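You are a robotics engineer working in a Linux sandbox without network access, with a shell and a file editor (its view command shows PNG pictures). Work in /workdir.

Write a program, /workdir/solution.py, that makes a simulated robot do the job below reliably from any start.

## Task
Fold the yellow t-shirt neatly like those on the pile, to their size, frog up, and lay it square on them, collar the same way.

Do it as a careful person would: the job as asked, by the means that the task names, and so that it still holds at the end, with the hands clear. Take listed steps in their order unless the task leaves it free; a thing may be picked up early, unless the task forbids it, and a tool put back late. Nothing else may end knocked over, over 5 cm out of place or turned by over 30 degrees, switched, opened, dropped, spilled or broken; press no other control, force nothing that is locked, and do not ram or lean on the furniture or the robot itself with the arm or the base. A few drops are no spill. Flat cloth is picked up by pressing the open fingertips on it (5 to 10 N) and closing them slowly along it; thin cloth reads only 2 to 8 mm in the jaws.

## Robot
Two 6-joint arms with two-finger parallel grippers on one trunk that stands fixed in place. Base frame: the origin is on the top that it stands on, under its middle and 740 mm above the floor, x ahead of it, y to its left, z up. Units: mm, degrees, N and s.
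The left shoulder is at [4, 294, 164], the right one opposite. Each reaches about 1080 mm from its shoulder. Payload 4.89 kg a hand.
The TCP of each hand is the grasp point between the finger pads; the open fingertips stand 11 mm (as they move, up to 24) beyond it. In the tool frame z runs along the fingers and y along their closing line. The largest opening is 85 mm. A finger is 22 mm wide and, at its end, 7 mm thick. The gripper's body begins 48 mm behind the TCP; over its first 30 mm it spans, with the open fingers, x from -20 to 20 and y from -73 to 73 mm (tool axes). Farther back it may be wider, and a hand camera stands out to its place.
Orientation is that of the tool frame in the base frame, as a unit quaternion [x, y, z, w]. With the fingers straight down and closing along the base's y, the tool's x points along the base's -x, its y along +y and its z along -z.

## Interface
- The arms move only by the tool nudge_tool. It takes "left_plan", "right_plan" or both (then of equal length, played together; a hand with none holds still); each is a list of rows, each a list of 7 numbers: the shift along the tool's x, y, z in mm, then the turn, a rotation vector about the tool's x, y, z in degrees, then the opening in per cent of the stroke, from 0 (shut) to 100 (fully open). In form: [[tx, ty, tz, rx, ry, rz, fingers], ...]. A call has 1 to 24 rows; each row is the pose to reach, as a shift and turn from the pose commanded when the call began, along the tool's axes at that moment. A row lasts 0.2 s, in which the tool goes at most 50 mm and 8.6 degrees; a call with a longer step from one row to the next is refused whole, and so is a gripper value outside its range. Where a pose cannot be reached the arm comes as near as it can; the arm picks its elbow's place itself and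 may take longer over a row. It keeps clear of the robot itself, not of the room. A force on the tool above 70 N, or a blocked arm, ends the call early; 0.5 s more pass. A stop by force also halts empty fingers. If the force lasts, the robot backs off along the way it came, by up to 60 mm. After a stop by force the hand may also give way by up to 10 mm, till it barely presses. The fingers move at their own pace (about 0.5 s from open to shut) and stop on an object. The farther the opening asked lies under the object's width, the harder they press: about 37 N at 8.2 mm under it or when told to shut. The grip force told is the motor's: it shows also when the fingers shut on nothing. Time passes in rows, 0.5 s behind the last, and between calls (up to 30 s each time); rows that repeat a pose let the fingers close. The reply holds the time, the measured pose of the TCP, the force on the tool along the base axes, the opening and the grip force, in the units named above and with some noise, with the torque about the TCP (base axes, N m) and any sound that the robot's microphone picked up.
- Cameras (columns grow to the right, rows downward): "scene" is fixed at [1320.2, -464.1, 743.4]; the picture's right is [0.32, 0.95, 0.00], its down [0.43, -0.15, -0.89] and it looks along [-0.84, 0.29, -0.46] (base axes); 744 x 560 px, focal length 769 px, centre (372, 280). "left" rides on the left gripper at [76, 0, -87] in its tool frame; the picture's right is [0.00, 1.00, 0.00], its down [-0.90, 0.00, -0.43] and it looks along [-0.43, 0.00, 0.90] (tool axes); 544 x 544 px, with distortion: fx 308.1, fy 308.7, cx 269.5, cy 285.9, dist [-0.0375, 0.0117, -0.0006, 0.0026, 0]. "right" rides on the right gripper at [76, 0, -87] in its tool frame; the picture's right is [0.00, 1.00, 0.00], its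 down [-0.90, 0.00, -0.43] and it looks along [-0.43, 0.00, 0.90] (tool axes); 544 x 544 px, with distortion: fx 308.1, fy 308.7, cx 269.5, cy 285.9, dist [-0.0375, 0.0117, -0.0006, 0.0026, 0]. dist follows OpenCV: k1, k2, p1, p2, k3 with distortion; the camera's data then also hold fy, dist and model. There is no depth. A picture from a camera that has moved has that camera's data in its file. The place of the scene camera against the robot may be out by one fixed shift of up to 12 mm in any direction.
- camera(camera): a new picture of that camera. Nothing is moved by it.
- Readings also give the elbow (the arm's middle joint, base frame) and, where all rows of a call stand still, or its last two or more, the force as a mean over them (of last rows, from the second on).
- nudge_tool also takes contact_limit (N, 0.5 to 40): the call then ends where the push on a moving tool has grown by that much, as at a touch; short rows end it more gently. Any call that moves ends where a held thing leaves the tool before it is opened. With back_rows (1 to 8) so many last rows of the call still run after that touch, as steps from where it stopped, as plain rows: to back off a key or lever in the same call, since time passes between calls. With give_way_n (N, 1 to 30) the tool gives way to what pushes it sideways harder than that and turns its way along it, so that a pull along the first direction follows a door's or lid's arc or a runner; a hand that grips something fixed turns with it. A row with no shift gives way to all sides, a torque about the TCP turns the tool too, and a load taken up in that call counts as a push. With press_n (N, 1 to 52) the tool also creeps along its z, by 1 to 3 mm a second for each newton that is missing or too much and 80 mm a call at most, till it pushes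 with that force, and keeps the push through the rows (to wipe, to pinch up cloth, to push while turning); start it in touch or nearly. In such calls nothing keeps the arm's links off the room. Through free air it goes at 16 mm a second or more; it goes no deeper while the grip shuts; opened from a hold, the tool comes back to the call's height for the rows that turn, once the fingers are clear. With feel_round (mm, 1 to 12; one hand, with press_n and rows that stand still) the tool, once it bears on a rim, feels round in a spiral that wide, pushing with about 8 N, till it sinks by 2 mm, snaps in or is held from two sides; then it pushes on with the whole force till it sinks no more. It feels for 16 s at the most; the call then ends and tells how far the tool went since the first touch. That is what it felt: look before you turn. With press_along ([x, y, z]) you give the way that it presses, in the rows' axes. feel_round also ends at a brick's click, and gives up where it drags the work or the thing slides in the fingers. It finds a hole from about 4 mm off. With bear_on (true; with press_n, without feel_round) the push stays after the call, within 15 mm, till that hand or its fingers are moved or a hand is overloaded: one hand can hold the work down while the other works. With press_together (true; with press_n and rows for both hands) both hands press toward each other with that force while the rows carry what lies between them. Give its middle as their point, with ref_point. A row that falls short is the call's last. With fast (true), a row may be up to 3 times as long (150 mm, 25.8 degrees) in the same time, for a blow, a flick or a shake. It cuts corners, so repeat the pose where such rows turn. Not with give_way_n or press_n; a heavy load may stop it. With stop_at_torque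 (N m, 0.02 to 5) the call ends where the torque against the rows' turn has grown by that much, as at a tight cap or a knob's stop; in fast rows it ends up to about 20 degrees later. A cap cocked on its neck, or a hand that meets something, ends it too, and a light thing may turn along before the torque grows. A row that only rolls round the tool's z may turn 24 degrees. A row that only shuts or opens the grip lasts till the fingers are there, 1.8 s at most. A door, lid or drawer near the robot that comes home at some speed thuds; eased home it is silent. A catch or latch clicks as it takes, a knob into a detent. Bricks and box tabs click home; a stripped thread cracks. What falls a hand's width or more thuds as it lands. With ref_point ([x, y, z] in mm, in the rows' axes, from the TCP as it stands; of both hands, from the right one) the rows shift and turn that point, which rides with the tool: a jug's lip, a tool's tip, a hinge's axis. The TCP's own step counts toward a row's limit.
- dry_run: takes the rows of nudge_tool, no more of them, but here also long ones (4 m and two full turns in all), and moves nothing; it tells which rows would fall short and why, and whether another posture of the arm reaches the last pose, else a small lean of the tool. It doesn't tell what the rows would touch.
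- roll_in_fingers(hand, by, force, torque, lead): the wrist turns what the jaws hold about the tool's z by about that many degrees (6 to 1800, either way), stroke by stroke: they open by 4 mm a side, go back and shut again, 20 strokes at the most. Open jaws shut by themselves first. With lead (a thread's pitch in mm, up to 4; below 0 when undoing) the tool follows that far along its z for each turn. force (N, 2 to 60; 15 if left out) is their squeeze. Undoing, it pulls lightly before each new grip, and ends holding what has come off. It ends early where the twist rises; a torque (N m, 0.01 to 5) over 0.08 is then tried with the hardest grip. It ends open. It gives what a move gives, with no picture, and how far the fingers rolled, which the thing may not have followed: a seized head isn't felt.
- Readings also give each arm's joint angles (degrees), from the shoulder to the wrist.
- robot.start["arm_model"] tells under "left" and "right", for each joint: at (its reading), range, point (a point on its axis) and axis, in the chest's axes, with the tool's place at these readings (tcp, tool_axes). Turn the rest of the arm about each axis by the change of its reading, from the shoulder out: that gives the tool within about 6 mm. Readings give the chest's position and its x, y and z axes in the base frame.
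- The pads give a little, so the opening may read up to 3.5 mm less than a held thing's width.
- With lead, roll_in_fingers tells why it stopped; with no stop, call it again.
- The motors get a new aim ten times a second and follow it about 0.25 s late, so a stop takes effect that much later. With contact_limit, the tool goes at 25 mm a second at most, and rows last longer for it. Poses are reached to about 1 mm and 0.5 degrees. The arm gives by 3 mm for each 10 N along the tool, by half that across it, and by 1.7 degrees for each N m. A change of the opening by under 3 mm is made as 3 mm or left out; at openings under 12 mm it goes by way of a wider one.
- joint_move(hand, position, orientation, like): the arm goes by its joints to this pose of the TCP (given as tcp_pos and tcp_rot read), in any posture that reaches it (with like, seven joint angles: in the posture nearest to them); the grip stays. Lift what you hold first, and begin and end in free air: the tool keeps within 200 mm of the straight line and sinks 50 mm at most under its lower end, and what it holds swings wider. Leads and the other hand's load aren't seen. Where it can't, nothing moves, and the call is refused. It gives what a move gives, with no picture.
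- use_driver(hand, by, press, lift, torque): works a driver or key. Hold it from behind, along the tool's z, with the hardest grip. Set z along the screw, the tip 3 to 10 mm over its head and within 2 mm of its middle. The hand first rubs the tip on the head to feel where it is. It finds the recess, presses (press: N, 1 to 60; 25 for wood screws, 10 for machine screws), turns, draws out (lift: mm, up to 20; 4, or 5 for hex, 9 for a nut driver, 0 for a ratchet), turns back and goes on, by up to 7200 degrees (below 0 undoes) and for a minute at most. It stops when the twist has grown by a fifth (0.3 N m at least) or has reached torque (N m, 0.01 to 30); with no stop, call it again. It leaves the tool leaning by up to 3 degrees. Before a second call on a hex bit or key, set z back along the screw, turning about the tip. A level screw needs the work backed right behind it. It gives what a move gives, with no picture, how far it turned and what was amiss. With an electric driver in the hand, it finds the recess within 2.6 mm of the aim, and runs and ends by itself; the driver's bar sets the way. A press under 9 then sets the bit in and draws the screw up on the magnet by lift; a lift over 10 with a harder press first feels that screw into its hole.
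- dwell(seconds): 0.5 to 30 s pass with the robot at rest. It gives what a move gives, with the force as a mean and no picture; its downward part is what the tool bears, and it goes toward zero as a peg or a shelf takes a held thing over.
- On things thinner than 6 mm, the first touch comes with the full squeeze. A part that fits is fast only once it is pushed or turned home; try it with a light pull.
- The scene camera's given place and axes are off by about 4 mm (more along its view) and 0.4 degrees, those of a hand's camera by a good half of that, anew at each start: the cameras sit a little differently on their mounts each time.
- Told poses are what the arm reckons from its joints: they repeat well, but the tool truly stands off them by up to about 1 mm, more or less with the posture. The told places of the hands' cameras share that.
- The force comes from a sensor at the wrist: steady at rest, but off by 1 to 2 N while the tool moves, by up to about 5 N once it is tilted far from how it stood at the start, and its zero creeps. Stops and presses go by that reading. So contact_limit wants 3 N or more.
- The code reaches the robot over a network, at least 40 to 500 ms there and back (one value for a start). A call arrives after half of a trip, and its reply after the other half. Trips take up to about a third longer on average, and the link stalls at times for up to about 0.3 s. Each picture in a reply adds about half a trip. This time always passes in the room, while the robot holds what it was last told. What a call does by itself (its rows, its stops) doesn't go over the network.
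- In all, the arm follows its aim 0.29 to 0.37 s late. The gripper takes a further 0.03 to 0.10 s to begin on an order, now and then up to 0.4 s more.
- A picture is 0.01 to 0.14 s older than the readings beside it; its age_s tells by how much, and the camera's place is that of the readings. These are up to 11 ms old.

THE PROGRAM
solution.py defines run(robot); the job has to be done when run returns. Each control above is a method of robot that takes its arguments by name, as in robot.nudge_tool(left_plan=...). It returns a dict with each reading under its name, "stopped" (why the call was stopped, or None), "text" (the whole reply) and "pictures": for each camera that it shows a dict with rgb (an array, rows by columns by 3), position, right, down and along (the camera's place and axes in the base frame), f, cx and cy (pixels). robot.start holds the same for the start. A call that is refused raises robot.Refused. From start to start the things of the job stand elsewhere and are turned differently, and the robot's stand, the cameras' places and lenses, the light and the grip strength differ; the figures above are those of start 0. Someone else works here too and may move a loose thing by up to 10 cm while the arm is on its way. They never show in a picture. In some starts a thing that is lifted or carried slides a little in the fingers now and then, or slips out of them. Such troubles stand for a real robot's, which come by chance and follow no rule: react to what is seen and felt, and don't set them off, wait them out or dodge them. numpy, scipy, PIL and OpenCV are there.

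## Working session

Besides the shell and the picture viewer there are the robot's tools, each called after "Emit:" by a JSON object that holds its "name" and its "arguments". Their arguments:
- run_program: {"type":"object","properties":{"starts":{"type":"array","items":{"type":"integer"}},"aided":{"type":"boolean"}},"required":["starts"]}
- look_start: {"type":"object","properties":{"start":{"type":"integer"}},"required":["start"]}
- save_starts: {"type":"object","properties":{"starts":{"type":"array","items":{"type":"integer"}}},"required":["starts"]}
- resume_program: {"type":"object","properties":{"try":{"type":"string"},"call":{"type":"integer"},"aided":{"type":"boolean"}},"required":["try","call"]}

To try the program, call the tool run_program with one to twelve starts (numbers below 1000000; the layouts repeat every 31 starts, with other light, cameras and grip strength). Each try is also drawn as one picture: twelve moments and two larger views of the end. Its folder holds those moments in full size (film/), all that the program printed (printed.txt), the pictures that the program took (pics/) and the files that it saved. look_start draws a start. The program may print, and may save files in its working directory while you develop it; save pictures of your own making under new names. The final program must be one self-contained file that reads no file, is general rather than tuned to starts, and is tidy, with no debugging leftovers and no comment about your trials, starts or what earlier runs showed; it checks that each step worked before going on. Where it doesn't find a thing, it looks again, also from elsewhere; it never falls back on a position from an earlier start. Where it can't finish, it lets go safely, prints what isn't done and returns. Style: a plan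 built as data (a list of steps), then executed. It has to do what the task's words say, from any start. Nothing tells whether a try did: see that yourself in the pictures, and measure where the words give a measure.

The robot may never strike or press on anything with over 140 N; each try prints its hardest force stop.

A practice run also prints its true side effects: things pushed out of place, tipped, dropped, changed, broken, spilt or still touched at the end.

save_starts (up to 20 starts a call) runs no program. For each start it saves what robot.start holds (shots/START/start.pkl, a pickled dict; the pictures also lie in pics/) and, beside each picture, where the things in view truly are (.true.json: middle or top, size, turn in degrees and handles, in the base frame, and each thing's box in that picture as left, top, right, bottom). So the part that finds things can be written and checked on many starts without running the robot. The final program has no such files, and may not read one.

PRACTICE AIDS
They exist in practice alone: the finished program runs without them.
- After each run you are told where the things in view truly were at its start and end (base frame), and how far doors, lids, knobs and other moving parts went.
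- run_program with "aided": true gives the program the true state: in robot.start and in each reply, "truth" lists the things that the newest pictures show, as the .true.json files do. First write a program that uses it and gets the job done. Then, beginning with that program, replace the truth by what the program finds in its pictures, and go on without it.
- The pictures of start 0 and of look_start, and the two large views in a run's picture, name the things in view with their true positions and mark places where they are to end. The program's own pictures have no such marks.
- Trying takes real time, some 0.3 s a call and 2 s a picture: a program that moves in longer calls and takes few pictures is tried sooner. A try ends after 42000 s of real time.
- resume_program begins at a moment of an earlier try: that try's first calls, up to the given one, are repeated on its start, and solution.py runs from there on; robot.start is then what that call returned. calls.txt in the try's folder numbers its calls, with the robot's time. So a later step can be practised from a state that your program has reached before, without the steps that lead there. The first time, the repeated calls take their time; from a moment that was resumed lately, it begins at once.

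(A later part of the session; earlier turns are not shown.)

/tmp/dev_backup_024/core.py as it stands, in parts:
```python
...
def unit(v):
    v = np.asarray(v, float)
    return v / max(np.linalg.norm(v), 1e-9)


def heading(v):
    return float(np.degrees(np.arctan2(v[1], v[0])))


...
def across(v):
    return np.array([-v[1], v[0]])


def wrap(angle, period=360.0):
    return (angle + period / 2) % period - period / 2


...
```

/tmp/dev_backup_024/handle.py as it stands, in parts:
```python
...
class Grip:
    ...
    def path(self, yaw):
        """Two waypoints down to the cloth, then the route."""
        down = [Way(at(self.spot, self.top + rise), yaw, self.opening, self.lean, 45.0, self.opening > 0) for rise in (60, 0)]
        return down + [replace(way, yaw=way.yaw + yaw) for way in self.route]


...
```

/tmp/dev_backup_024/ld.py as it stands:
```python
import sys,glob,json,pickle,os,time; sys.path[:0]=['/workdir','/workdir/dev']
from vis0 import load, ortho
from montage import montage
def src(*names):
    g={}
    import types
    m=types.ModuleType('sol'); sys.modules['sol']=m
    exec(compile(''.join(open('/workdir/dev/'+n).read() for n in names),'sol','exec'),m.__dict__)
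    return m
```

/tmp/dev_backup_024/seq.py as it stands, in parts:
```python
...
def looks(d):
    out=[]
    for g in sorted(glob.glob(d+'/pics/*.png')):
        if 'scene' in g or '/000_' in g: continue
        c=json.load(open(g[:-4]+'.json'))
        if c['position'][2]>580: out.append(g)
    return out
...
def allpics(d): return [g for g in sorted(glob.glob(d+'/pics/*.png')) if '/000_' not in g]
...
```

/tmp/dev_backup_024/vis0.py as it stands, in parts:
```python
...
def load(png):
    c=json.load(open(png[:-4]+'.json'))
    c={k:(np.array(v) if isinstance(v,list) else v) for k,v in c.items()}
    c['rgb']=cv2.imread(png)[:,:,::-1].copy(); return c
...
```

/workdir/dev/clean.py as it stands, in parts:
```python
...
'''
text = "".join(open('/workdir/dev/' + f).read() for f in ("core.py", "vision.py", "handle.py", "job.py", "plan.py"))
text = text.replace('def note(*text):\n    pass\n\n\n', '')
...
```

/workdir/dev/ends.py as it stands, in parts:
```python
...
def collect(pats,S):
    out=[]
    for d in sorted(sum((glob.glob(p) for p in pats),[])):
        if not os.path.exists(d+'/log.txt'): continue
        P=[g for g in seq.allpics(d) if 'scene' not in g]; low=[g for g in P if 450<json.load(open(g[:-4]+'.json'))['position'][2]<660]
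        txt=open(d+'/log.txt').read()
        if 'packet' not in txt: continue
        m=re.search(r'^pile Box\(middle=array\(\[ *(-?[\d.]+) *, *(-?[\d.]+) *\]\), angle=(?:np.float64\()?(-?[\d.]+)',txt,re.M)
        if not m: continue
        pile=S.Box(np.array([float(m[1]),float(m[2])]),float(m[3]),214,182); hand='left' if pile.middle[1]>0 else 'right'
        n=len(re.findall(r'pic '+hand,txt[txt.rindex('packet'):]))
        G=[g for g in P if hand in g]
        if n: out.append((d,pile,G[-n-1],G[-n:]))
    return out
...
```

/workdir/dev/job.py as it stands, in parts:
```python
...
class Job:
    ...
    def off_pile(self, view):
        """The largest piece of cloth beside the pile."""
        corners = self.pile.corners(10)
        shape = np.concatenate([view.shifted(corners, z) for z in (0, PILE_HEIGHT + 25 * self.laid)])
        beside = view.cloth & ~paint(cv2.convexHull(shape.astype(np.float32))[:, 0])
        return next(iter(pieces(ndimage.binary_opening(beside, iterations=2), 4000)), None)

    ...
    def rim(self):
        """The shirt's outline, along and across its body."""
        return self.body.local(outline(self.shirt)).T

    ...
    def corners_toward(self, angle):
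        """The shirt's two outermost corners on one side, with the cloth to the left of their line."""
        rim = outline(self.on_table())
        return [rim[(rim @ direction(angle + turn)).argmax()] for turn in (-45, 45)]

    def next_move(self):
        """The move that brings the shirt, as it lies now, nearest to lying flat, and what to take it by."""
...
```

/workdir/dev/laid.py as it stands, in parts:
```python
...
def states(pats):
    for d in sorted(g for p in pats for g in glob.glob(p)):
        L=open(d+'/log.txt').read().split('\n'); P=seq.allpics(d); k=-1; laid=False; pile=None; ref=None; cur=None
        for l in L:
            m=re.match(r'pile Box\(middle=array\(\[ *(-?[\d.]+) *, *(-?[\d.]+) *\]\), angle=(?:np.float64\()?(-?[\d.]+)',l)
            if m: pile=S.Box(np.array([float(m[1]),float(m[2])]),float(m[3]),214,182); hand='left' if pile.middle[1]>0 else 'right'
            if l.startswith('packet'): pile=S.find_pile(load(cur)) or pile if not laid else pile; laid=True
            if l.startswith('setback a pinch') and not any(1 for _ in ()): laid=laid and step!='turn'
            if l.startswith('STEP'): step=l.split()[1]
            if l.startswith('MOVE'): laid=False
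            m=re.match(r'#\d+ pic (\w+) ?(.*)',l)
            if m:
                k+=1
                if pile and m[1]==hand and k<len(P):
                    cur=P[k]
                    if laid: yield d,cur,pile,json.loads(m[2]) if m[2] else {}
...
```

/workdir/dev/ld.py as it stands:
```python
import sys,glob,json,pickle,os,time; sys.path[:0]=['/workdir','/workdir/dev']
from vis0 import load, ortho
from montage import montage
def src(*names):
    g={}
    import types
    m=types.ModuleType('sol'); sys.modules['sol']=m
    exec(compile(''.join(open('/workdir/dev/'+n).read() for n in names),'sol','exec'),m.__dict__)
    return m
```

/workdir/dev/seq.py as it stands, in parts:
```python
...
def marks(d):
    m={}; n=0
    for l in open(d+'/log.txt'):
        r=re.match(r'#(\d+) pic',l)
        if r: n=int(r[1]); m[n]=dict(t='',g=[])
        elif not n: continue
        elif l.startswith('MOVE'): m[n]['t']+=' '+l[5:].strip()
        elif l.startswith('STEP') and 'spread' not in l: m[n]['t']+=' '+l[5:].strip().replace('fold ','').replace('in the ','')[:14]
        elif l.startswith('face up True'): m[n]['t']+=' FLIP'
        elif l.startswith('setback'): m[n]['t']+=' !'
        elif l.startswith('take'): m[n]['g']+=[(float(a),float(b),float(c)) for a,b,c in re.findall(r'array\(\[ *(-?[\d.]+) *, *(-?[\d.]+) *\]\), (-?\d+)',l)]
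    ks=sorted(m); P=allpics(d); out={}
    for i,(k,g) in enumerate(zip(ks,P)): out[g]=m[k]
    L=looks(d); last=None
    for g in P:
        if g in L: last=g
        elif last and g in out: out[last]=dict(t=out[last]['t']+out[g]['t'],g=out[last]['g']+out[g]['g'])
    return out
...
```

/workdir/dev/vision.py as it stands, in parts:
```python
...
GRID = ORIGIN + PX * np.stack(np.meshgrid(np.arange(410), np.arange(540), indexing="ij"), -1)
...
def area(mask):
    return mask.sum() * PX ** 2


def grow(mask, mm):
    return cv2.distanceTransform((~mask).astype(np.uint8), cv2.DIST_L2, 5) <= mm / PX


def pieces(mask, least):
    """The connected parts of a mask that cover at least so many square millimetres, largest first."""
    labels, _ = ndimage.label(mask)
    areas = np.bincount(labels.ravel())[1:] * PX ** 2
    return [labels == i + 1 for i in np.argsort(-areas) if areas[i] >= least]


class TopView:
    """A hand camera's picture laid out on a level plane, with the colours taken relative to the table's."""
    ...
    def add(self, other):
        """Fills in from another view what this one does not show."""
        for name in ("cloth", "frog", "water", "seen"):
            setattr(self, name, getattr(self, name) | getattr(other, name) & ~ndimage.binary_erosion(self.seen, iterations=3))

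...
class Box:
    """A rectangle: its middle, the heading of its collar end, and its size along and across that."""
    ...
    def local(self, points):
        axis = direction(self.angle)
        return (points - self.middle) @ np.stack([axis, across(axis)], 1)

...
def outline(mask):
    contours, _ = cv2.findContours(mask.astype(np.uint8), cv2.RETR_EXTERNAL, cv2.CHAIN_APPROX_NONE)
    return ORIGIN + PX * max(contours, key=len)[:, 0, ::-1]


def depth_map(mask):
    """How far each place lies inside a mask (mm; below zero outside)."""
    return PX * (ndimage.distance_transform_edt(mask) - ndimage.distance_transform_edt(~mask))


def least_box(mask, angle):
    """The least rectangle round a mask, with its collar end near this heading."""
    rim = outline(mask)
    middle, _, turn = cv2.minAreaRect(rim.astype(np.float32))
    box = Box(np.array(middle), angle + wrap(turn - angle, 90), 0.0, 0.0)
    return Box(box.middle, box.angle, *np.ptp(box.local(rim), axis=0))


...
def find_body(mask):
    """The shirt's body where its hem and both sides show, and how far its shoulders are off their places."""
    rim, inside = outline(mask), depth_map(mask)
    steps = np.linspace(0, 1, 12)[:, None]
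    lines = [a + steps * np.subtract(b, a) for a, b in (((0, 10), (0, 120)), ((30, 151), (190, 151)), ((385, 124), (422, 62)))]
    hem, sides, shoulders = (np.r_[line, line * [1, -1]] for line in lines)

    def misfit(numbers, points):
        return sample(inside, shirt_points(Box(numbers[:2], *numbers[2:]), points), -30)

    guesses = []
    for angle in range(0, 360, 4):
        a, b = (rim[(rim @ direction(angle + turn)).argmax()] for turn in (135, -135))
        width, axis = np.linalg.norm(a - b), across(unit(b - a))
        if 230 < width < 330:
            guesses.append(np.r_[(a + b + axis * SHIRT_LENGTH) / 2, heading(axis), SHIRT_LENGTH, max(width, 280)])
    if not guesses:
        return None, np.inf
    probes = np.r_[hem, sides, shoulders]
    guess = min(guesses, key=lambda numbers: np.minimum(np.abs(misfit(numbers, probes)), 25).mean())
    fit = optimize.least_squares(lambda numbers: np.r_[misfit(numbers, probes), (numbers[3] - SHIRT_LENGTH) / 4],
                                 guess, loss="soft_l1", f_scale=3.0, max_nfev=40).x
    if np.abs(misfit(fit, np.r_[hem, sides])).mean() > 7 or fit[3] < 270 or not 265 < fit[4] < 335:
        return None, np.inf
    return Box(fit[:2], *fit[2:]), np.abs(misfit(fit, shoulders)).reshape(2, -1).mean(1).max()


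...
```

View /workdir/runs/024_start226/film.png

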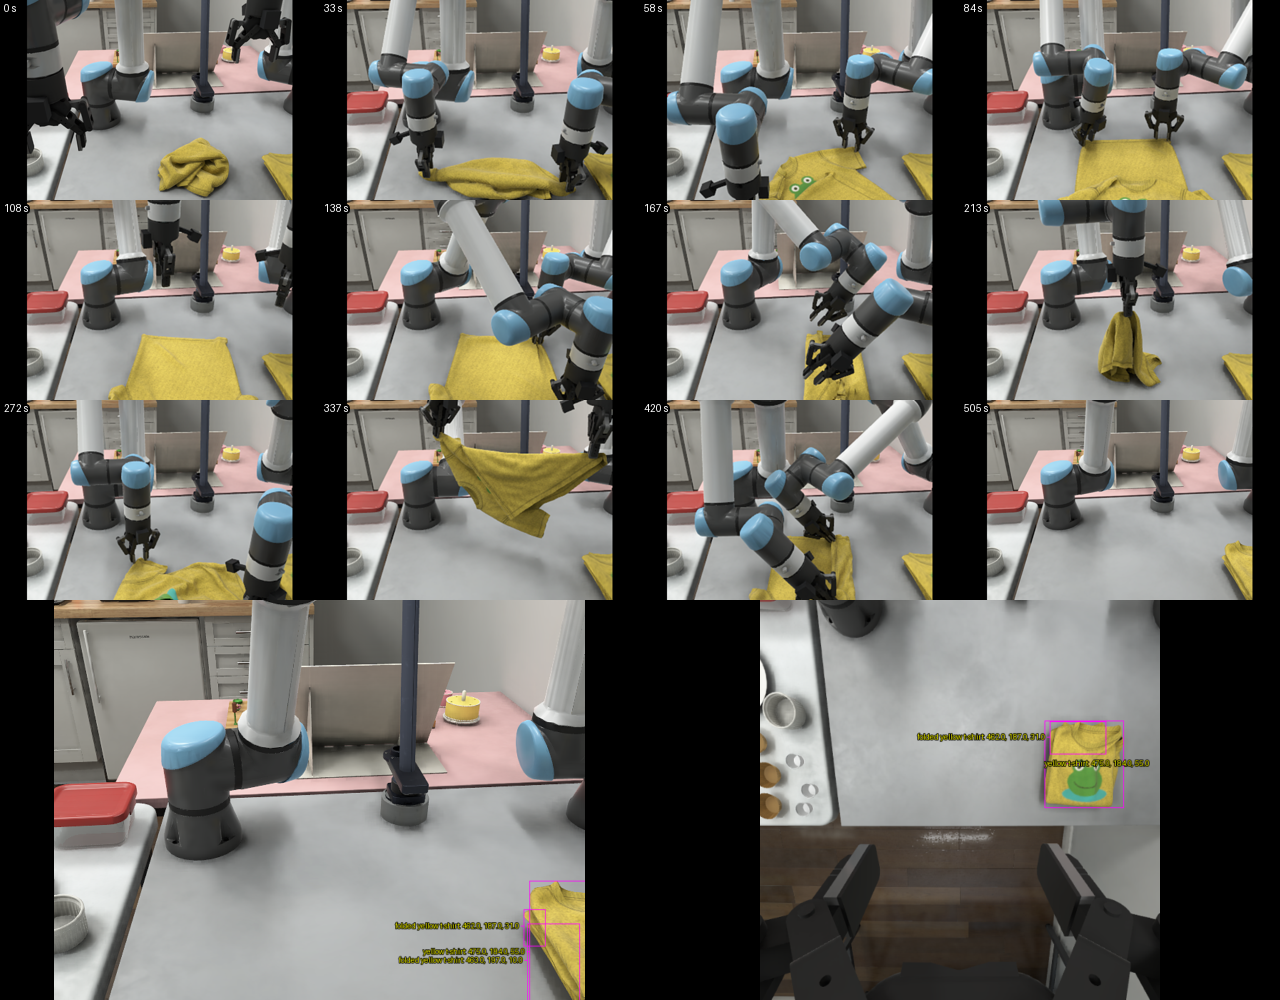

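```bash
cd /workdir && cat > /tmp/foot.py <<'EOF'
import sys,re,glob,numpy as np
num=lambda s:[float(x) for x in re.findall(r'-?\d+\.?\d*(?:e-?\d+)?',s.replace('np.float64',''))]
for d in sorted(g for p in sys.argv[1:] for g in glob.glob(p)):
    L=open(d+'/log.txt').read().split('\n'); pile=None
    for i,l in enumerate(L):
        if l.startswith('pile'): pile=num(l)[:3]
        if l.startswith('packet'):
            fold,neck,mid,length,op=num(l)
            tips=[];off=None;j=i+1;w=[]
            while j<len(L) and not L[j].startswith(('STEP spread','packet')):
                if L[j].startswith('offsets'): off=num(L[j]); break
                m=re.match(r'\s+left tip \[(.*?)\].* w ([\d.]+)',L[j])
                if m and 'right tip' in L[j+1] and not off:
                    m2=re.match(r'\s+right tip \[(.*?)\].* w ([\d.]+)',L[j+1])
                    if not any(x.startswith('STEP') for x in L[i:j]): tips.append((np.array(num(m[1]))+num(m2[1]))/2); w.append((float(m[2]),float(m2[2])))
                j+=1
            if not off: continue
            a=np.radians(pile[2]); ax=np.array([np.cos(a),np.sin(a)])
            end=[t for t in tips if 110<t[2]<135 and abs((t[:2]-pile[:2])@[-ax[1],ax[0]])<30]
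            e=(end[-1][:2]-pile[:2])@ax if end else np.nan
            flap=neck-(length+fold+12)-8
            extra=e-(111-(neck-fold)+length+flap+44)
            print(d[5:],'A' if pile[1]>0 else 'B','pk %.0f len %.0f op %.0f flap %.0f'%(neck-fold,length,op,flap),'ahead-short %.0f'%extra,'w',w[3] if len(w)>3 else '', 'off',off)
EOF
python3 /tmp/foot.py 'runs/022*' 'runs/023*' 'runs/024*'
cat > /tmp/stick.py <<'EOF'
import sys; sys.path.insert(0,'/workdir/dev')
from ld import *
import numpy as np,re
np.set_printoptions(precision=0,suppress=True,linewidth=200)
S=src('core.py','vision.py')
num=lambda s:[float(x) for x in re.findall(r'-?\d+\.?\d*(?:e-?\d+)?',s.replace('np.float64',''))]
for d in sorted(g for p in sys.argv[1:] for g in glob.glob(p)):
    p=num([l for l in open(d+'/log.txt') if l.startswith('pile')][0]); pile=S.Box(np.array(p[:2]),p[2],214,182)
    g=sorted(glob.glob(d+'/pics/*_%s.png'%('left' if p[1]>0 else 'right')))[-1]
    v=S.TopView(load(g),58); st=min(S.pieces(v.cloth,20000),key=lambda m:np.linalg.norm(S.GRID[m].mean(0)-pile.middle))
    box=S.least_box(st,pile.angle); along,aside=pile.local(S.outline(st)).T
    core=S.grow(S.depth_map(st)>15,15); out=-S.depth_map(core)[st&(pile.local(S.GRID)[...,0]<80)].min()
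    res=[]
    for sg in (1,-1):
        w=(np.abs(along)<85)&(sg*aside>40); res+=[(sg*aside[w]).max(),np.median(sg*aside[w])]
    print(d[5:],'box %.0f x %.0f'%(box.length,box.width),'along',np.array([along.min(),along.max()]),'sides',np.array(res),'thin out %.1f'%out)
EOF
python3 /tmp/stick.py 'runs/024*'
```

```text
022_start156 B pk 234 len 150 op 65 flap 64 ahead-short 7 w (7.6, 8.1) off [16.0, 4.0, -14.0]
022_start158 A pk 236 len 155 op 59 flap 61 ahead-short nan w (6.5, 5.7) off [62.0, 38.0, 24.0]
022_start160 A pk 233 len 158 op 56 flap 55 ahead-short 13 w (7.9, 7.9) off [28.0, 10.0, 15.0]
022_start164 A pk 237 len 156 op 60 flap 61 ahead-short 10 w (6.8, 7.5) off [-4.0, 4.0, -1.0]
022_start170 B pk 231 len 154 op 56 flap 57 ahead-short 9 w (8.5, 7.2) off [5.0, 5.0, 8.0]
022_start172 B pk 241 len 156 op 61 flap 65 ahead-short 5 w (8.5, 7.1) off [8.0, 4.0, 13.0]
022_start172 B pk 241 len 158 op 65 flap 63 ahead-short 9 w (8.5, 6.4) off [12.0, 1.0, 9.0]
022_start176 B pk 239 len 162 op 56 flap 57 ahead-short 17 w (7.2, 7.2) off [14.0, -8.0, -14.0]
022_start183 A pk 233 len 155 op 56 flap 57 ahead-short -5 w (7.5, 7.5) off [21.0, -0.0, 4.0]
022_start185 B pk 231 len 155 op 56 flap 57 ahead-short 6 w (8.1, 7.2) off [18.0, 6.0, -19.0]
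022_start185 B pk 234 len 156 op 56 flap 58 ahead-short 4 w (8.1, 7.5) off [13.0, 11.0, -13.0]
023_start187 B pk 226 len 149 op 56 flap 57 ahead-short 7 w (8.4, 8.4) off [10.0, 2.0, 0.0]
023_start187 B pk 231 len 155 op 56 flap 56 ahead-short 7 w (8.8, 6.7) off [15.0, -7.0, -10.0]
023_start188 B pk 239 len 162 op 56 flap 56 ahead-short -1 w (6.0, 8.0) off [-21.0, 3.0, -12.0]
023_start189 A pk 233 len 155 op 56 flap 59 ahead-short nan w (7.5, 8.1) off [-8.0, 4.0, 14.0]
023_start189 A pk 246 len 158 op 72 flap 68 ahead-short nan w (7.5, 6.7) off [1.0, 2.0, 8.0]
023_start190 A pk 238 len 156 op 59 flap 62 ahead-short -35 w (6.5, 7.6) off [-2.0, 38.0, 8.0]
023_start190 A pk 244 len 160 op 68 flap 64 ahead-short nan w (8.4, 8.4) off [-16.0, 1.0, 1.0]
023_start191 A pk 237 len 160 op 56 flap 58 ahead-short -21 w (7.9, 7.7) off [-7.0, 0.0, -13.0]
023_start193 A pk 239 len 158 op 57 flap 61 ahead-short nan w (7.5, 8.1) off [1.0, -3.0, 1.0]
023_start202 B pk 231 len 152 op 56 flap 58 ahead-short -0 w (5.2, 7.6) off [-26.0, 21.0, 7.0]
023_start203 B pk 230 len 150 op 56 flap 60 ahead-short -1 w (8.5, 7.2) off [23.0, 2.0, 26.0]
023_start203 B pk 230 len 156 op 56 flap 54 ahead-short 17 w (8.1, 6.0) off [-24.0, -26.0, -13.0]
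023_start206 A pk 244 len 156 op 69 flap 68 ahead-short nan w (8.4, 7.1) off [-2.0, 7.0, -9.0]
023_start216 B pk 231 len 153 op 56 flap 58 ahead-short 9 w (7.2, 6.8) off [-17.0, 15.0, -3.0]
024_start217 A pk 242 len 163 op 63 flap 59 ahead-short 2 w (6.7, 4.5) off [-19.0, -4.0, -9.0]
024_start218 B pk 245 len 154 op 73 flap 71 ahead-short 18 w (7.9, 7.6) off [17.0, 5.0, -14.0]
024_start219 B pk 227 len 152 op 56 flap 55 ahead-short 17 w (7.2, 7.2) off [20.0, -3.0, -0.0]
024_start220 A pk 241 len 160 op 61 flap 61 ahead-short nan w (7.2, 8.4) off [-5.0, 8.0, 4.0]
024_start221 A pk 248 len 157 op 74 flap 71 ahead-short -35 w (8.7, 7.6) off [-10.0, -7.0, -3.0]
024_start222 A pk 244 len 151 op 74 flap 74 ahead-short -0 w (8.4, 8.4) off [-7.0, -1.0, -1.0]
024_start223 A pk 236 len 160 op 56 flap 56 ahead-short nan w (8.3, 4.8) off [-35.0, 22.0, -2.0]
024_start224 A pk 240 len 151 op 63 flap 70 ahead-short nan w (7.1, 8.0) off [-18.0, 10.0, -2.0]
024_start225 A pk 253 len 160 op 74 flap 74 ahead-short -0 w (7.2, 7.2) off [-14.0, -5.0, -8.0]
024_start226 A pk 246 len 155 op 71 flap 71 ahead-short -0 w (8.8, 8.0) off [-5.0, -4.0, 5.0]
024_start227 A pk 240 len 149 op 68 flap 71 ahead-short -1 w (7.6, 8.5) off [-14.0, 6.0, -1.0]
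024_start243 A pk 243 len 155 op 68 flap 67 ahead-short 1 w (7.6, 7.2) off [-11.0, 1.0, -12.0]
024_start217 box 224 x 183 along [-120.  104.] sides [89. 88. 94. 91.] thin out 2.8
024_start218 box 242 x 185 along [-120.  121.] sides [92. 88. 93. 91.] thin out 13.4
024_start219 box 226 x 192 along [-104.  123.] sides [ 93.  88. 100.  96.] thin out 2.0
024_start220 box 219 x 185 along [-109.  110.] sides [96. 92. 89. 86.] thin out 2.8
024_start221 box 225 x 187 along [-119.  105.] sides [91. 88. 99. 94.] thin out 2.0
024_start222 box 223 x 181 along [-118.  105.] sides [92. 88. 89. 86.] thin out 2.8
024_start223 box 216 x 191 along [-110.  105.] sides [95. 89. 96. 89.] thin out 4.5
024_start224 box 213 x 197 along [-108.  110.] sides [106.  97.  97.  95.] thin out 2.8
024_start225 box 222 x 183 along [-117.  105.] sides [89. 86. 94. 92.] thin out 2.0
024_start226 box 218 x 194 along [-111.  107.] sides [100.  95.  94.  92.] thin out 2.8
024_start227 box 214 x 183 along [-113.  104.] sides [88. 85. 95. 87.] thin out 2.8
024_start243 box 228 x 200 along [-125.  102.] sides [103.  86. 104.  96.] thin out 5.7
```

```bash
cd /workdir && cat dev/seq.py; python3 dev/seq.py 6 runs/024_start218 runs/024_start219:0:6
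```

```text
# seq.py cols runs[:from[:to]]... : ortho views of the shirt camera at every look, with the move that followed
import sys,re; sys.path.insert(0,'/workdir/dev')
from ld import *
import numpy as np, cv2
def looks(d):
    out=[]
    for g in sorted(glob.glob(d+'/pics/*.png')):
        if 'scene' in g or '/000_' in g: continue
        c=json.load(open(g[:-4]+'.json'))
        if c['position'][2]>580: out.append(g)
    return out
def marks(d):
    m={}; n=0
    for l in open(d+'/log.txt'):
        r=re.match(r'#(\d+) pic',l)
        if r: n=int(r[1]); m[n]=dict(t='',g=[])
        elif not n: continue
        elif l.startswith('MOVE'): m[n]['t']+=' '+l[5:].strip()
        elif l.startswith('STEP') and 'spread' not in l: m[n]['t']+=' '+l[5:].strip().replace('fold ','').replace('in the ','')[:14]
        elif l.startswith('face up True'): m[n]['t']+=' FLIP'
        elif l.startswith('setback'): m[n]['t']+=' !'
        elif l.startswith('take'): m[n]['g']+=[(float(a),float(b),float(c)) for a,b,c in re.findall(r'array\(\[ *(-?[\d.]+) *, *(-?[\d.]+) *\]\), (-?\d+)',l)]
    ks=sorted(m); P=allpics(d); out={}
    for i,(k,g) in enumerate(zip(ks,P)): out[g]=m[k]
    L=looks(d); last=None
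    for g in P:
        if g in L: last=g
        elif last and g in out: out[last]=dict(t=out[last]['t']+out[g]['t'],g=out[last]['g']+out[g]['g'])
    return out
def allpics(d): return [g for g in sorted(glob.glob(d+'/pics/*.png')) if '/000_' not in g]
if __name__=='__main__':
    cols=int(sys.argv[1]); ims=[];lab=[]
    for d in sys.argv[2:]:
        d,*r=d.split(':'); L=looks(d); M=marks(d)
        if r: L=L[int(r[0]):int(r[1]) if len(r)>1 else None]
        for g in L:
            c=load(g); y0=-460 if c['position'][1]<0 else -300
            im=ortho(c,x0=70,x1=690,y0=y0,y1=y0+760,s=2)[:,:,::-1].copy(); k=M.get(g,dict(t='',g=[]))
            for x,y,yaw in k['g']:
                h=19.5*np.array([-np.sin(np.radians(yaw)),np.cos(np.radians(yaw))]); P=lambda q:(int((q[1]-y0)/2),int((q[0]-70)/2))
                cv2.line(im,P([x,y]-h),P([x,y]+h),(255,0,0),2)
            ims.append(im); lab.append(d.split('start')[1]+'/'+os.path.basename(g)[:3]+k['t'])
        while len(ims)%cols: ims.append(np.zeros_like(ims[0])); lab.append('')
    montage(ims,'/workdir/view/a.png',cols,min(380,1960//cols),lab)
```

View /workdir/view/a.png

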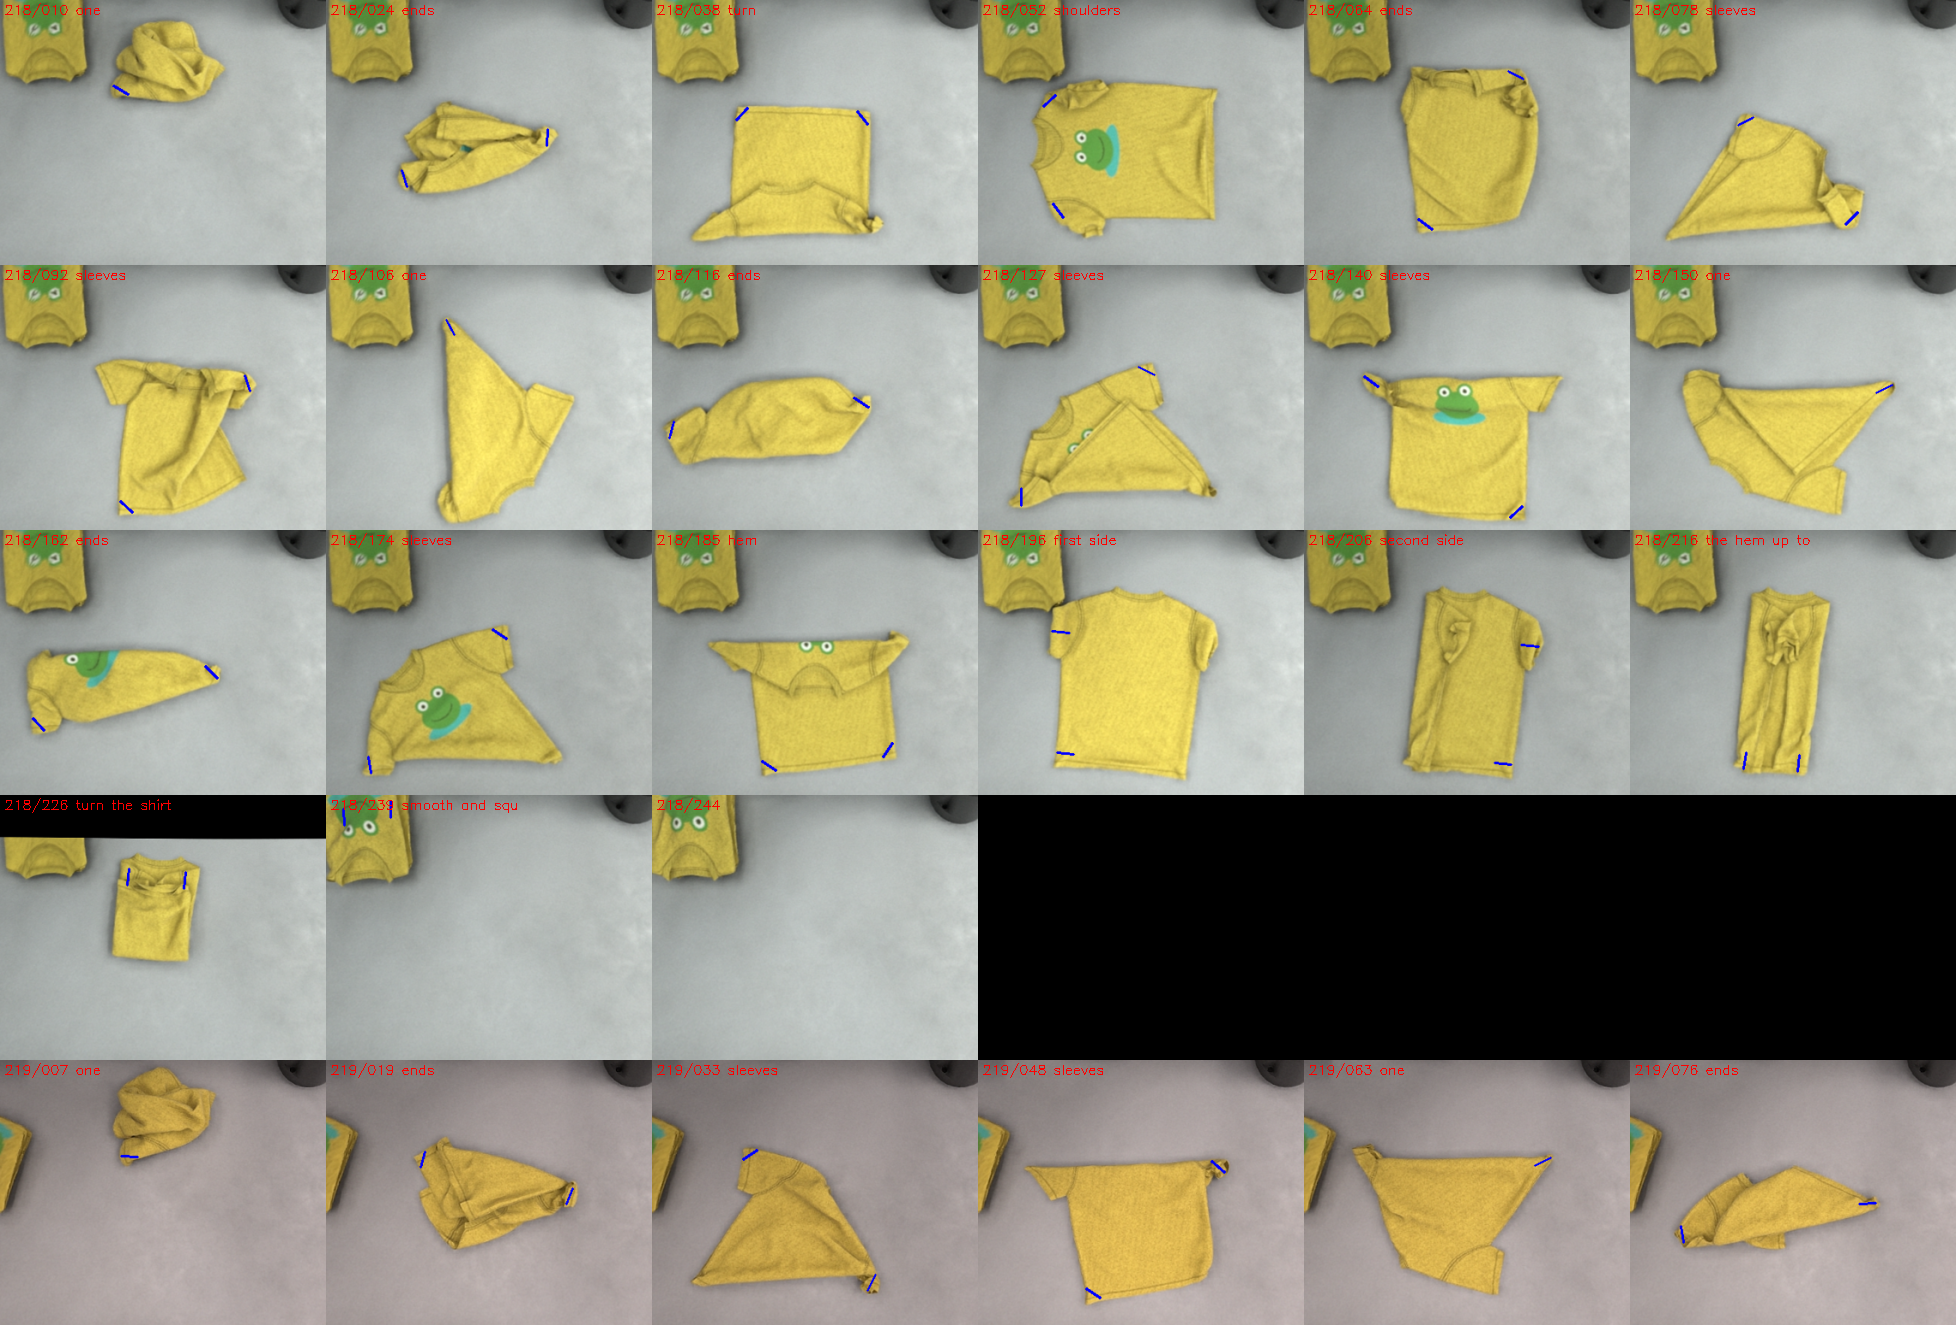

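```bash
cd /workdir && python3 dev/seq.py 7 runs/024_start223:2:9 runs/024_start223:10:17 runs/024_start227:2:16 runs/024_start243:2:16
```

```text
(no output)
```

View /workdir/view/a.png

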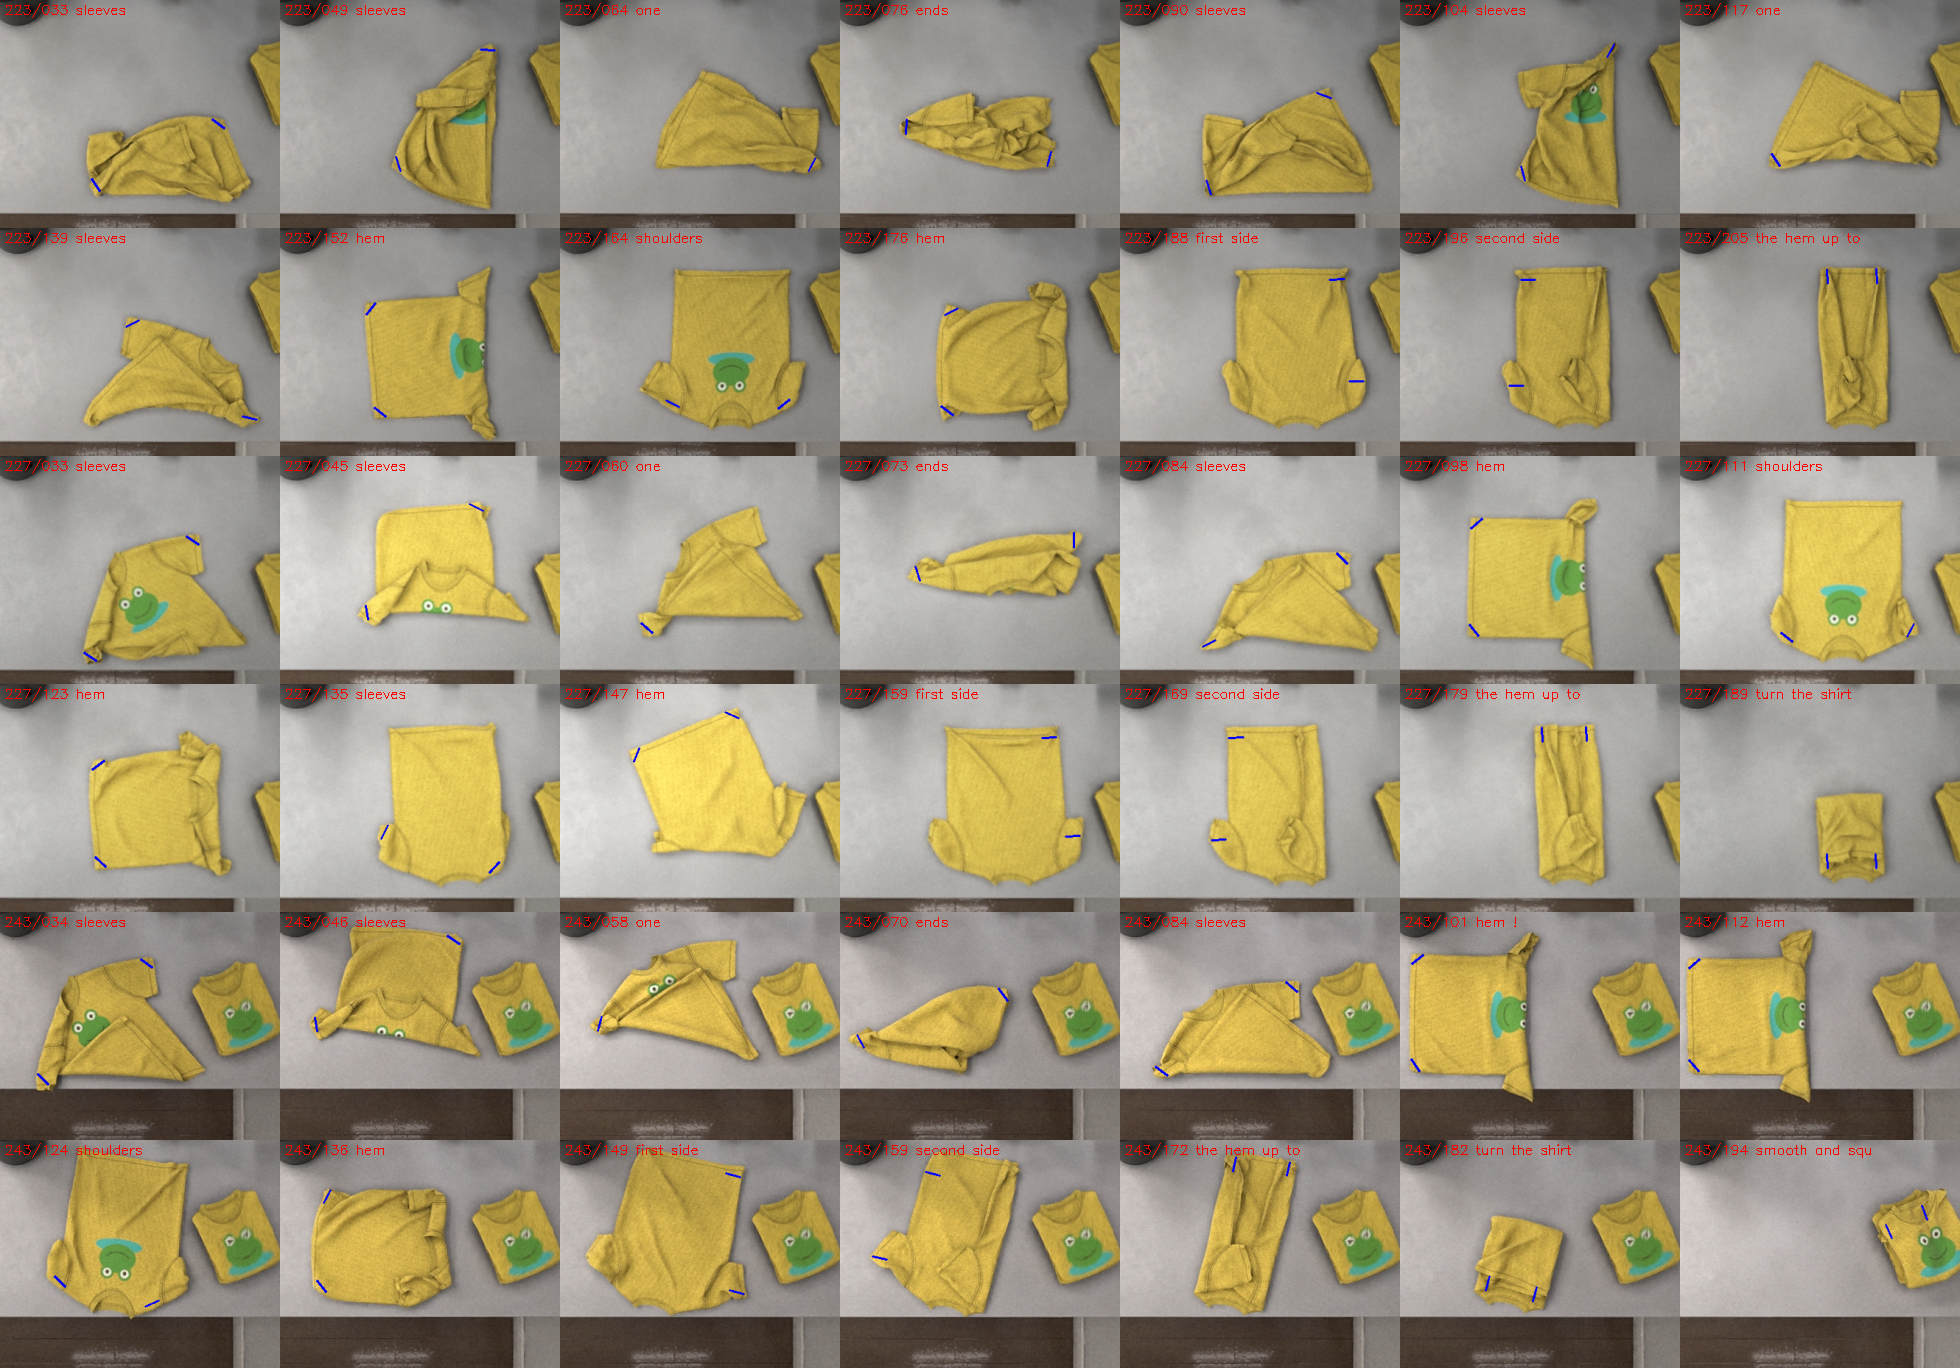

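```bash
cd /workdir && cat > /tmp/states24.py <<'EOF'
import sys,re; sys.path.insert(0,'/workdir/dev')
from ld import *
from seq import looks,allpics
import numpy as np
np.set_printoptions(precision=0,suppress=True,linewidth=200)
num=lambda s:[float(x) for x in re.findall(r'-?\d+\.?\d*(?:e-?\d+)?',s.replace('np.float64',''))]
def states(S,d):
    """(picture, job as it stood, move made) for every spreading decision"""
    L=open(d+'/log.txt').read().split('\n'); P=allpics(d); LK=set(looks(d)); k=-1; moves=[]; tips=[]; g=None; travel=None; extra=[]
    for i,l in enumerate(L):
        if l.startswith('pile'): p=num(l); pile=S.Box(np.array(p[:2]),p[2],214,182); edge=p[5]
        if re.match(r'#\d+ pic',l):
            k+=1
            if P[k] in LK:
                g=P[k]; extra=[]
                if tips:
                    T=np.array(tips); top=T[:,2].argmax() if len(T) else 0
                    low=[t for t in T[top:] if t[2]<130]
                    if low: travel=S.unit((low[-1]-T[top])[:2])
                tips=[]
            elif g and P[k].split('_')[-1]==g.split('_')[-1]: extra.append(P[k])
        m=re.match(r'\s+left tip \[(.*?)\].* w ([\d.]+)',l)
        if m and 'right tip' in L[i+1] and float(m[2])<30: tips.append((np.array(num(m[1]))+num(re.match(r'\s+right tip \[(.*?)\]',L[i+1])[1]))/2)
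        if l.startswith('setback') and moves: moves[-1]='dropped'
        if l.startswith('MOVE') or l.startswith('STEP fold in the first'):
            name=l.split()[1]
            j=S.Job.__new__(S.Job); j.pile=pile; j.edge=edge; j.side=np.sign(pile.middle[1]); j.laid=False; j.moves=list(moves); j.travel=travel; j.misses=0
            j.view=S.TopView(load(g),4.0)
            for e in extra: j.view.add(S.TopView(load(e),4.0))
            j.shirt=j.off_pile(j.view)
            yield g,j,name
            moves=[] if name in('one','off','fold') else moves
            if name!='fold': moves.append(name)
if __name__=='__main__':
    S=src('core.py','vision.py','handle.py','job.py')
    for d in sorted(glob.glob('runs/024_*')):
        for g,j,name in states(S,d):
            if j.moves and j.moves[-1] in('sleeves','shoulders','ends'):
                a,b=j.corners_toward(S.heading(-j.travel)); rim=S.outline(j.shirt); t=rim@j.travel; s=rim@S.across(j.travel)
                lead=np.ptp(s[t>t.max()-110]); mid=(a+b)/2@S.across(j.travel)-(s[t>t.max()-110].max()+s[t>t.max()-110].min())/2
                print(g[14:].replace('/pics',''),j.moves[-2:],'->',name,'| trail %.0f skew %.0f offc %.0f lead %.0f depth %.0f area %.0f'%(np.linalg.norm(a-b),S.wrap(S.heading(b-a)-S.heading(j.travel)+90,180),mid,lead,t.max()-(a+b)@j.travel/2,S.area(j.shirt)/1000),'now:',j.next_move()[0])
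EOF
python3 /tmp/states24.py
```

```text
217/034_right.png ['one', 'ends'] -> sleeves | trail 227 skew 10 offc -19 lead 458 depth 367 area 109 now: sleeves
217/049_right.png ['ends', 'sleeves'] -> hem | trail 300 skew 2 offc -24 lead 464 depth 336 area 104 now: hem
218/038_left.png ['one', 'ends'] -> turn | trail 304 skew -6 offc 59 lead 444 depth 297 area 100 now: turn
218/064_left.png ['turn', 'shoulders'] -> ends | trail 230 skew 22 offc -60 lead 314 depth 380 area 105 now: ends
218/078_left.png ['shoulders', 'ends'] -> sleeves | trail 211 skew -25 offc 57 lead 466 depth 235 area 76 now: sleeves
218/092_left.png ['ends', 'sleeves'] -> sleeves | trail 301 skew 16 offc -17 lead 372 depth 319 area 94 now: sleeves
218/106_left.png ['sleeves', 'sleeves'] -> one | trail 228 skew -25 offc 51 lead 476 depth 267 area 83 now: one
218/127_left.png ['one', 'ends'] -> sleeves | trail 319 skew 23 offc -21 lead 482 depth 262 area 90 now: sleeves
218/140_left.png ['ends', 'sleeves'] -> sleeves | trail 297 skew -5 offc 2 lead 464 depth 324 area 110 now: sleeves
218/150_left.png ['sleeves', 'sleeves'] -> one | trail 321 skew -19 offc 20 lead 492 depth 267 area 97 now: one
218/174_left.png ['one', 'ends'] -> sleeves | trail 320 skew 19 offc -23 lead 463 depth 276 area 98 now: sleeves
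218/185_left.png ['ends', 'sleeves'] -> hem | trail 306 skew 9 offc -60 lead 463 depth 322 area 100 now: hem
219/033_left.png ['one', 'ends'] -> sleeves | trail 178 skew -15 offc -11 lead 436 depth 310 area 81 now: sleeves
219/048_left.png ['ends', 'sleeves'] -> sleeves | trail 286 skew 14 offc -47 lead 472 depth 304 area 102 now: sleeves
219/063_left.png ['sleeves', 'sleeves'] -> one | trail 229 skew -15 offc 5 lead 464 depth 315 area 91 now: one
219/087_left.png ['one', 'ends'] -> sleeves | trail 324 skew 18 offc -9 lead 473 depth 253 area 89 now: sleeves
219/101_left.png ['ends', 'sleeves'] -> hem | trail 310 skew 1 offc -12 lead 470 depth 343 area 109 now: hem
220/034_right.png ['one', 'ends'] -> hem | trail 304 skew -1 offc -10 lead 472 depth 295 area 97 now: hem
221/033_right.png ['one', 'ends'] -> sleeves | trail 222 skew 13 offc -29 lead 450 depth 329 area 94 now: sleeves
221/048_right.png ['ends', 'sleeves'] -> hem | trail 288 skew 1 offc -5 lead 458 depth 334 area 105 now: hem
222/034_right.png ['one', 'ends'] -> sleeves | trail 228 skew 10 offc -0 lead 436 depth 316 area 100 now: sleeves
222/049_right.png ['ends', 'sleeves'] -> hem | trail 297 skew 5 offc -43 lead 455 depth 321 area 102 now: hem
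222/107_right.png ['one', 'ends'] -> hem | trail 350 skew 27 offc -34 lead 448 depth 182 area 74 now: hem
222/133_right.png ['hem', 'sleeves'] -> hem | trail 247 skew -17 offc 37 lead 365 depth 399 area 111 now: hem
222/156_right.png ['hem', 'shoulders'] -> hem | trail 312 skew -3 offc -10 lead 329 depth 420 area 129 now: hem
222/182_right.png ['hem', 'sleeves'] -> hem | trail 315 skew 6 offc -52 lead 387 depth 278 area 91 now: hem
223/033_right.png ['one', 'ends'] -> sleeves | trail 364 skew 6 offc -30 lead 442 depth 199 area 79 now: sleeves
223/049_right.png ['ends', 'sleeves'] -> sleeves | trail 211 skew -20 offc -10 lead 446 depth 246 area 82 now: sleeves
223/064_right.png ['sleeves', 'sleeves'] -> one | trail 328 skew -18 offc 55 lead 446 depth 226 area 83 now: one
223/090_right.png ['one', 'ends'] -> sleeves | trail 339 skew 12 offc -52 lead 460 depth 254 area 98 now: sleeves
223/104_right.png ['ends', 'sleeves'] -> sleeves | trail 282 skew 1 offc -4 lead 446 depth 268 area 90 now: sleeves
223/117_right.png ['sleeves', 'sleeves'] -> one | trail 319 skew -15 offc 51 lead 462 depth 248 area 90 now: one
223/139_right.png ['one', 'ends'] -> sleeves | trail 322 skew -24 offc 34 lead 476 depth 235 area 78 now: sleeves
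223/152_right.png ['ends', 'sleeves'] -> hem | trail 309 skew 4 offc -17 lead 470 depth 338 area 110 now: hem
223/176_right.png ['hem', 'shoulders'] -> hem | trail 306 skew -3 offc -14 lead 400 depth 334 area 111 now: hem
224/033_right.png ['one', 'ends'] -> sleeves | trail 219 skew 12 offc -20 lead 422 depth 321 area 84 now: sleeves
224/048_right.png ['ends', 'sleeves'] -> hem | trail 292 skew 2 offc -29 lead 466 depth 314 area 96 now: hem
224/119_right.png ['one', 'ends'] -> sleeves | trail 217 skew -6 offc -19 lead 362 depth 185 area 49 now: sleeves
224/133_right.png ['ends', 'sleeves'] -> hem | trail 285 skew -8 offc 39 lead 360 depth 293 area 94 now: hem
224/157_right.png ['hem', 'sleeves'] -> hem | trail 308 skew -0 offc 14 lead 396 depth 287 area 91 now: hem
224/231_right.png ['one', 'ends'] -> sleeves | trail 367 skew -18 offc 37 lead 432 depth 174 area 80 now: sleeves
224/243_right.png ['ends', 'sleeves'] -> sleeves | trail 225 skew 21 offc -8 lead 458 depth 300 area 101 now: sleeves
224/255_right.png ['sleeves', 'sleeves'] -> hem | trail 302 skew 2 offc -9 lead 450 depth 344 area 112 now: hem
225/033_right.png ['one', 'ends'] -> hem | trail 308 skew 6 offc -49 lead 476 depth 314 area 103 now: hem
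225/113_right.png ['one', 'ends'] -> hem | trail 322 skew 22 offc -62 lead 462 depth 217 area 82 now: hem
225/138_right.png ['hem', 'sleeves'] -> hem | trail 274 skew -0 offc -35 lead 376 depth 343 area 107 now: hem
225/210_right.png ['one', 'ends'] -> hem | trail 182 skew 26 offc -59 lead 438 depth 233 area 70 now: hem
225/230_right.png ['hem', 'ends'] -> hem | trail 303 skew -9 offc 38 lead 468 depth 364 area 114 now: hem
225/269_right.png ['one', 'ends'] -> hem | trail 312 skew -2 offc 15 lead 478 depth 354 area 113 now: hem
225/291_right.png ['hem', 'shoulders'] -> hem | trail 297 skew -4 offc 11 lead 310 depth 356 area 109 now: hem
226/033_right.png ['one', 'ends'] -> sleeves | trail 227 skew 11 offc -3 lead 465 depth 300 area 92 now: sleeves
226/048_right.png ['ends', 'sleeves'] -> hem | trail 304 skew 8 offc -50 lead 463 depth 334 area 103 now: hem
226/143_right.png ['one', 'ends'] -> sleeves | trail 298 skew -11 offc 23 lead 383 depth 244 area 77 now: sleeves
226/156_right.png ['ends', 'sleeves'] -> hem | trail 229 skew 20 offc -15 lead 457 depth 310 area 102 now: hem
226/179_right.png ['hem', 'ends'] -> sleeves | trail 229 skew 7 offc 17 lead 511 depth 279 area 93 now: sleeves
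226/193_right.png ['ends', 'sleeves'] -> hem | trail 310 skew -2 offc 1 lead 472 depth 383 area 125 now: hem
227/033_right.png ['one', 'ends'] -> sleeves | trail 228 skew 11 offc -18 lead 440 depth 321 area 98 now: sleeves
227/045_right.png ['ends', 'sleeves'] -> sleeves | trail 293 skew 0 offc 1 lead 457 depth 317 area 99 now: sleeves
227/060_right.png ['sleeves', 'sleeves'] -> one | trail 221 skew 24 offc -0 lead 442 depth 301 area 77 now: one
227/084_right.png ['one', 'ends'] -> sleeves | trail 322 skew 14 offc 11 lead 479 depth 228 area 81 now: sleeves
227/098_right.png ['ends', 'sleeves'] -> hem | trail 316 skew -1 offc 22 lead 462 depth 346 area 111 now: hem
227/123_right.png ['hem', 'shoulders'] -> hem | trail 292 skew 1 offc -28 lead 391 depth 366 area 111 now: hem
227/147_right.png ['hem', 'sleeves'] -> hem | trail 315 skew 22 offc -114 lead 398 depth 343 area 125 now: hem
243/034_right.png ['one', 'ends'] -> sleeves | trail 229 skew 12 offc -25 lead 456 depth 334 area 99 now: sleeves
243/046_right.png ['ends', 'sleeves'] -> sleeves | trail 298 skew -3 offc 16 lead 465 depth 319 area 99 now: sleeves
243/058_right.png ['sleeves', 'sleeves'] -> one | trail 286 skew 21 offc 7 lead 460 depth 264 area 79 now: one
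243/084_right.png ['one', 'ends'] -> sleeves | trail 320 skew 16 offc -3 lead 482 depth 218 area 86 now: sleeves
243/101_right.png ['ends', 'sleeves'] -> hem | trail 314 skew -4 offc 39 lead 458 depth 358 area 110 now: hem
243/136_right.png ['hem', 'shoulders'] -> hem | trail 269 skew -9 offc 39 lead 313 depth 348 area 107 now: hem
```

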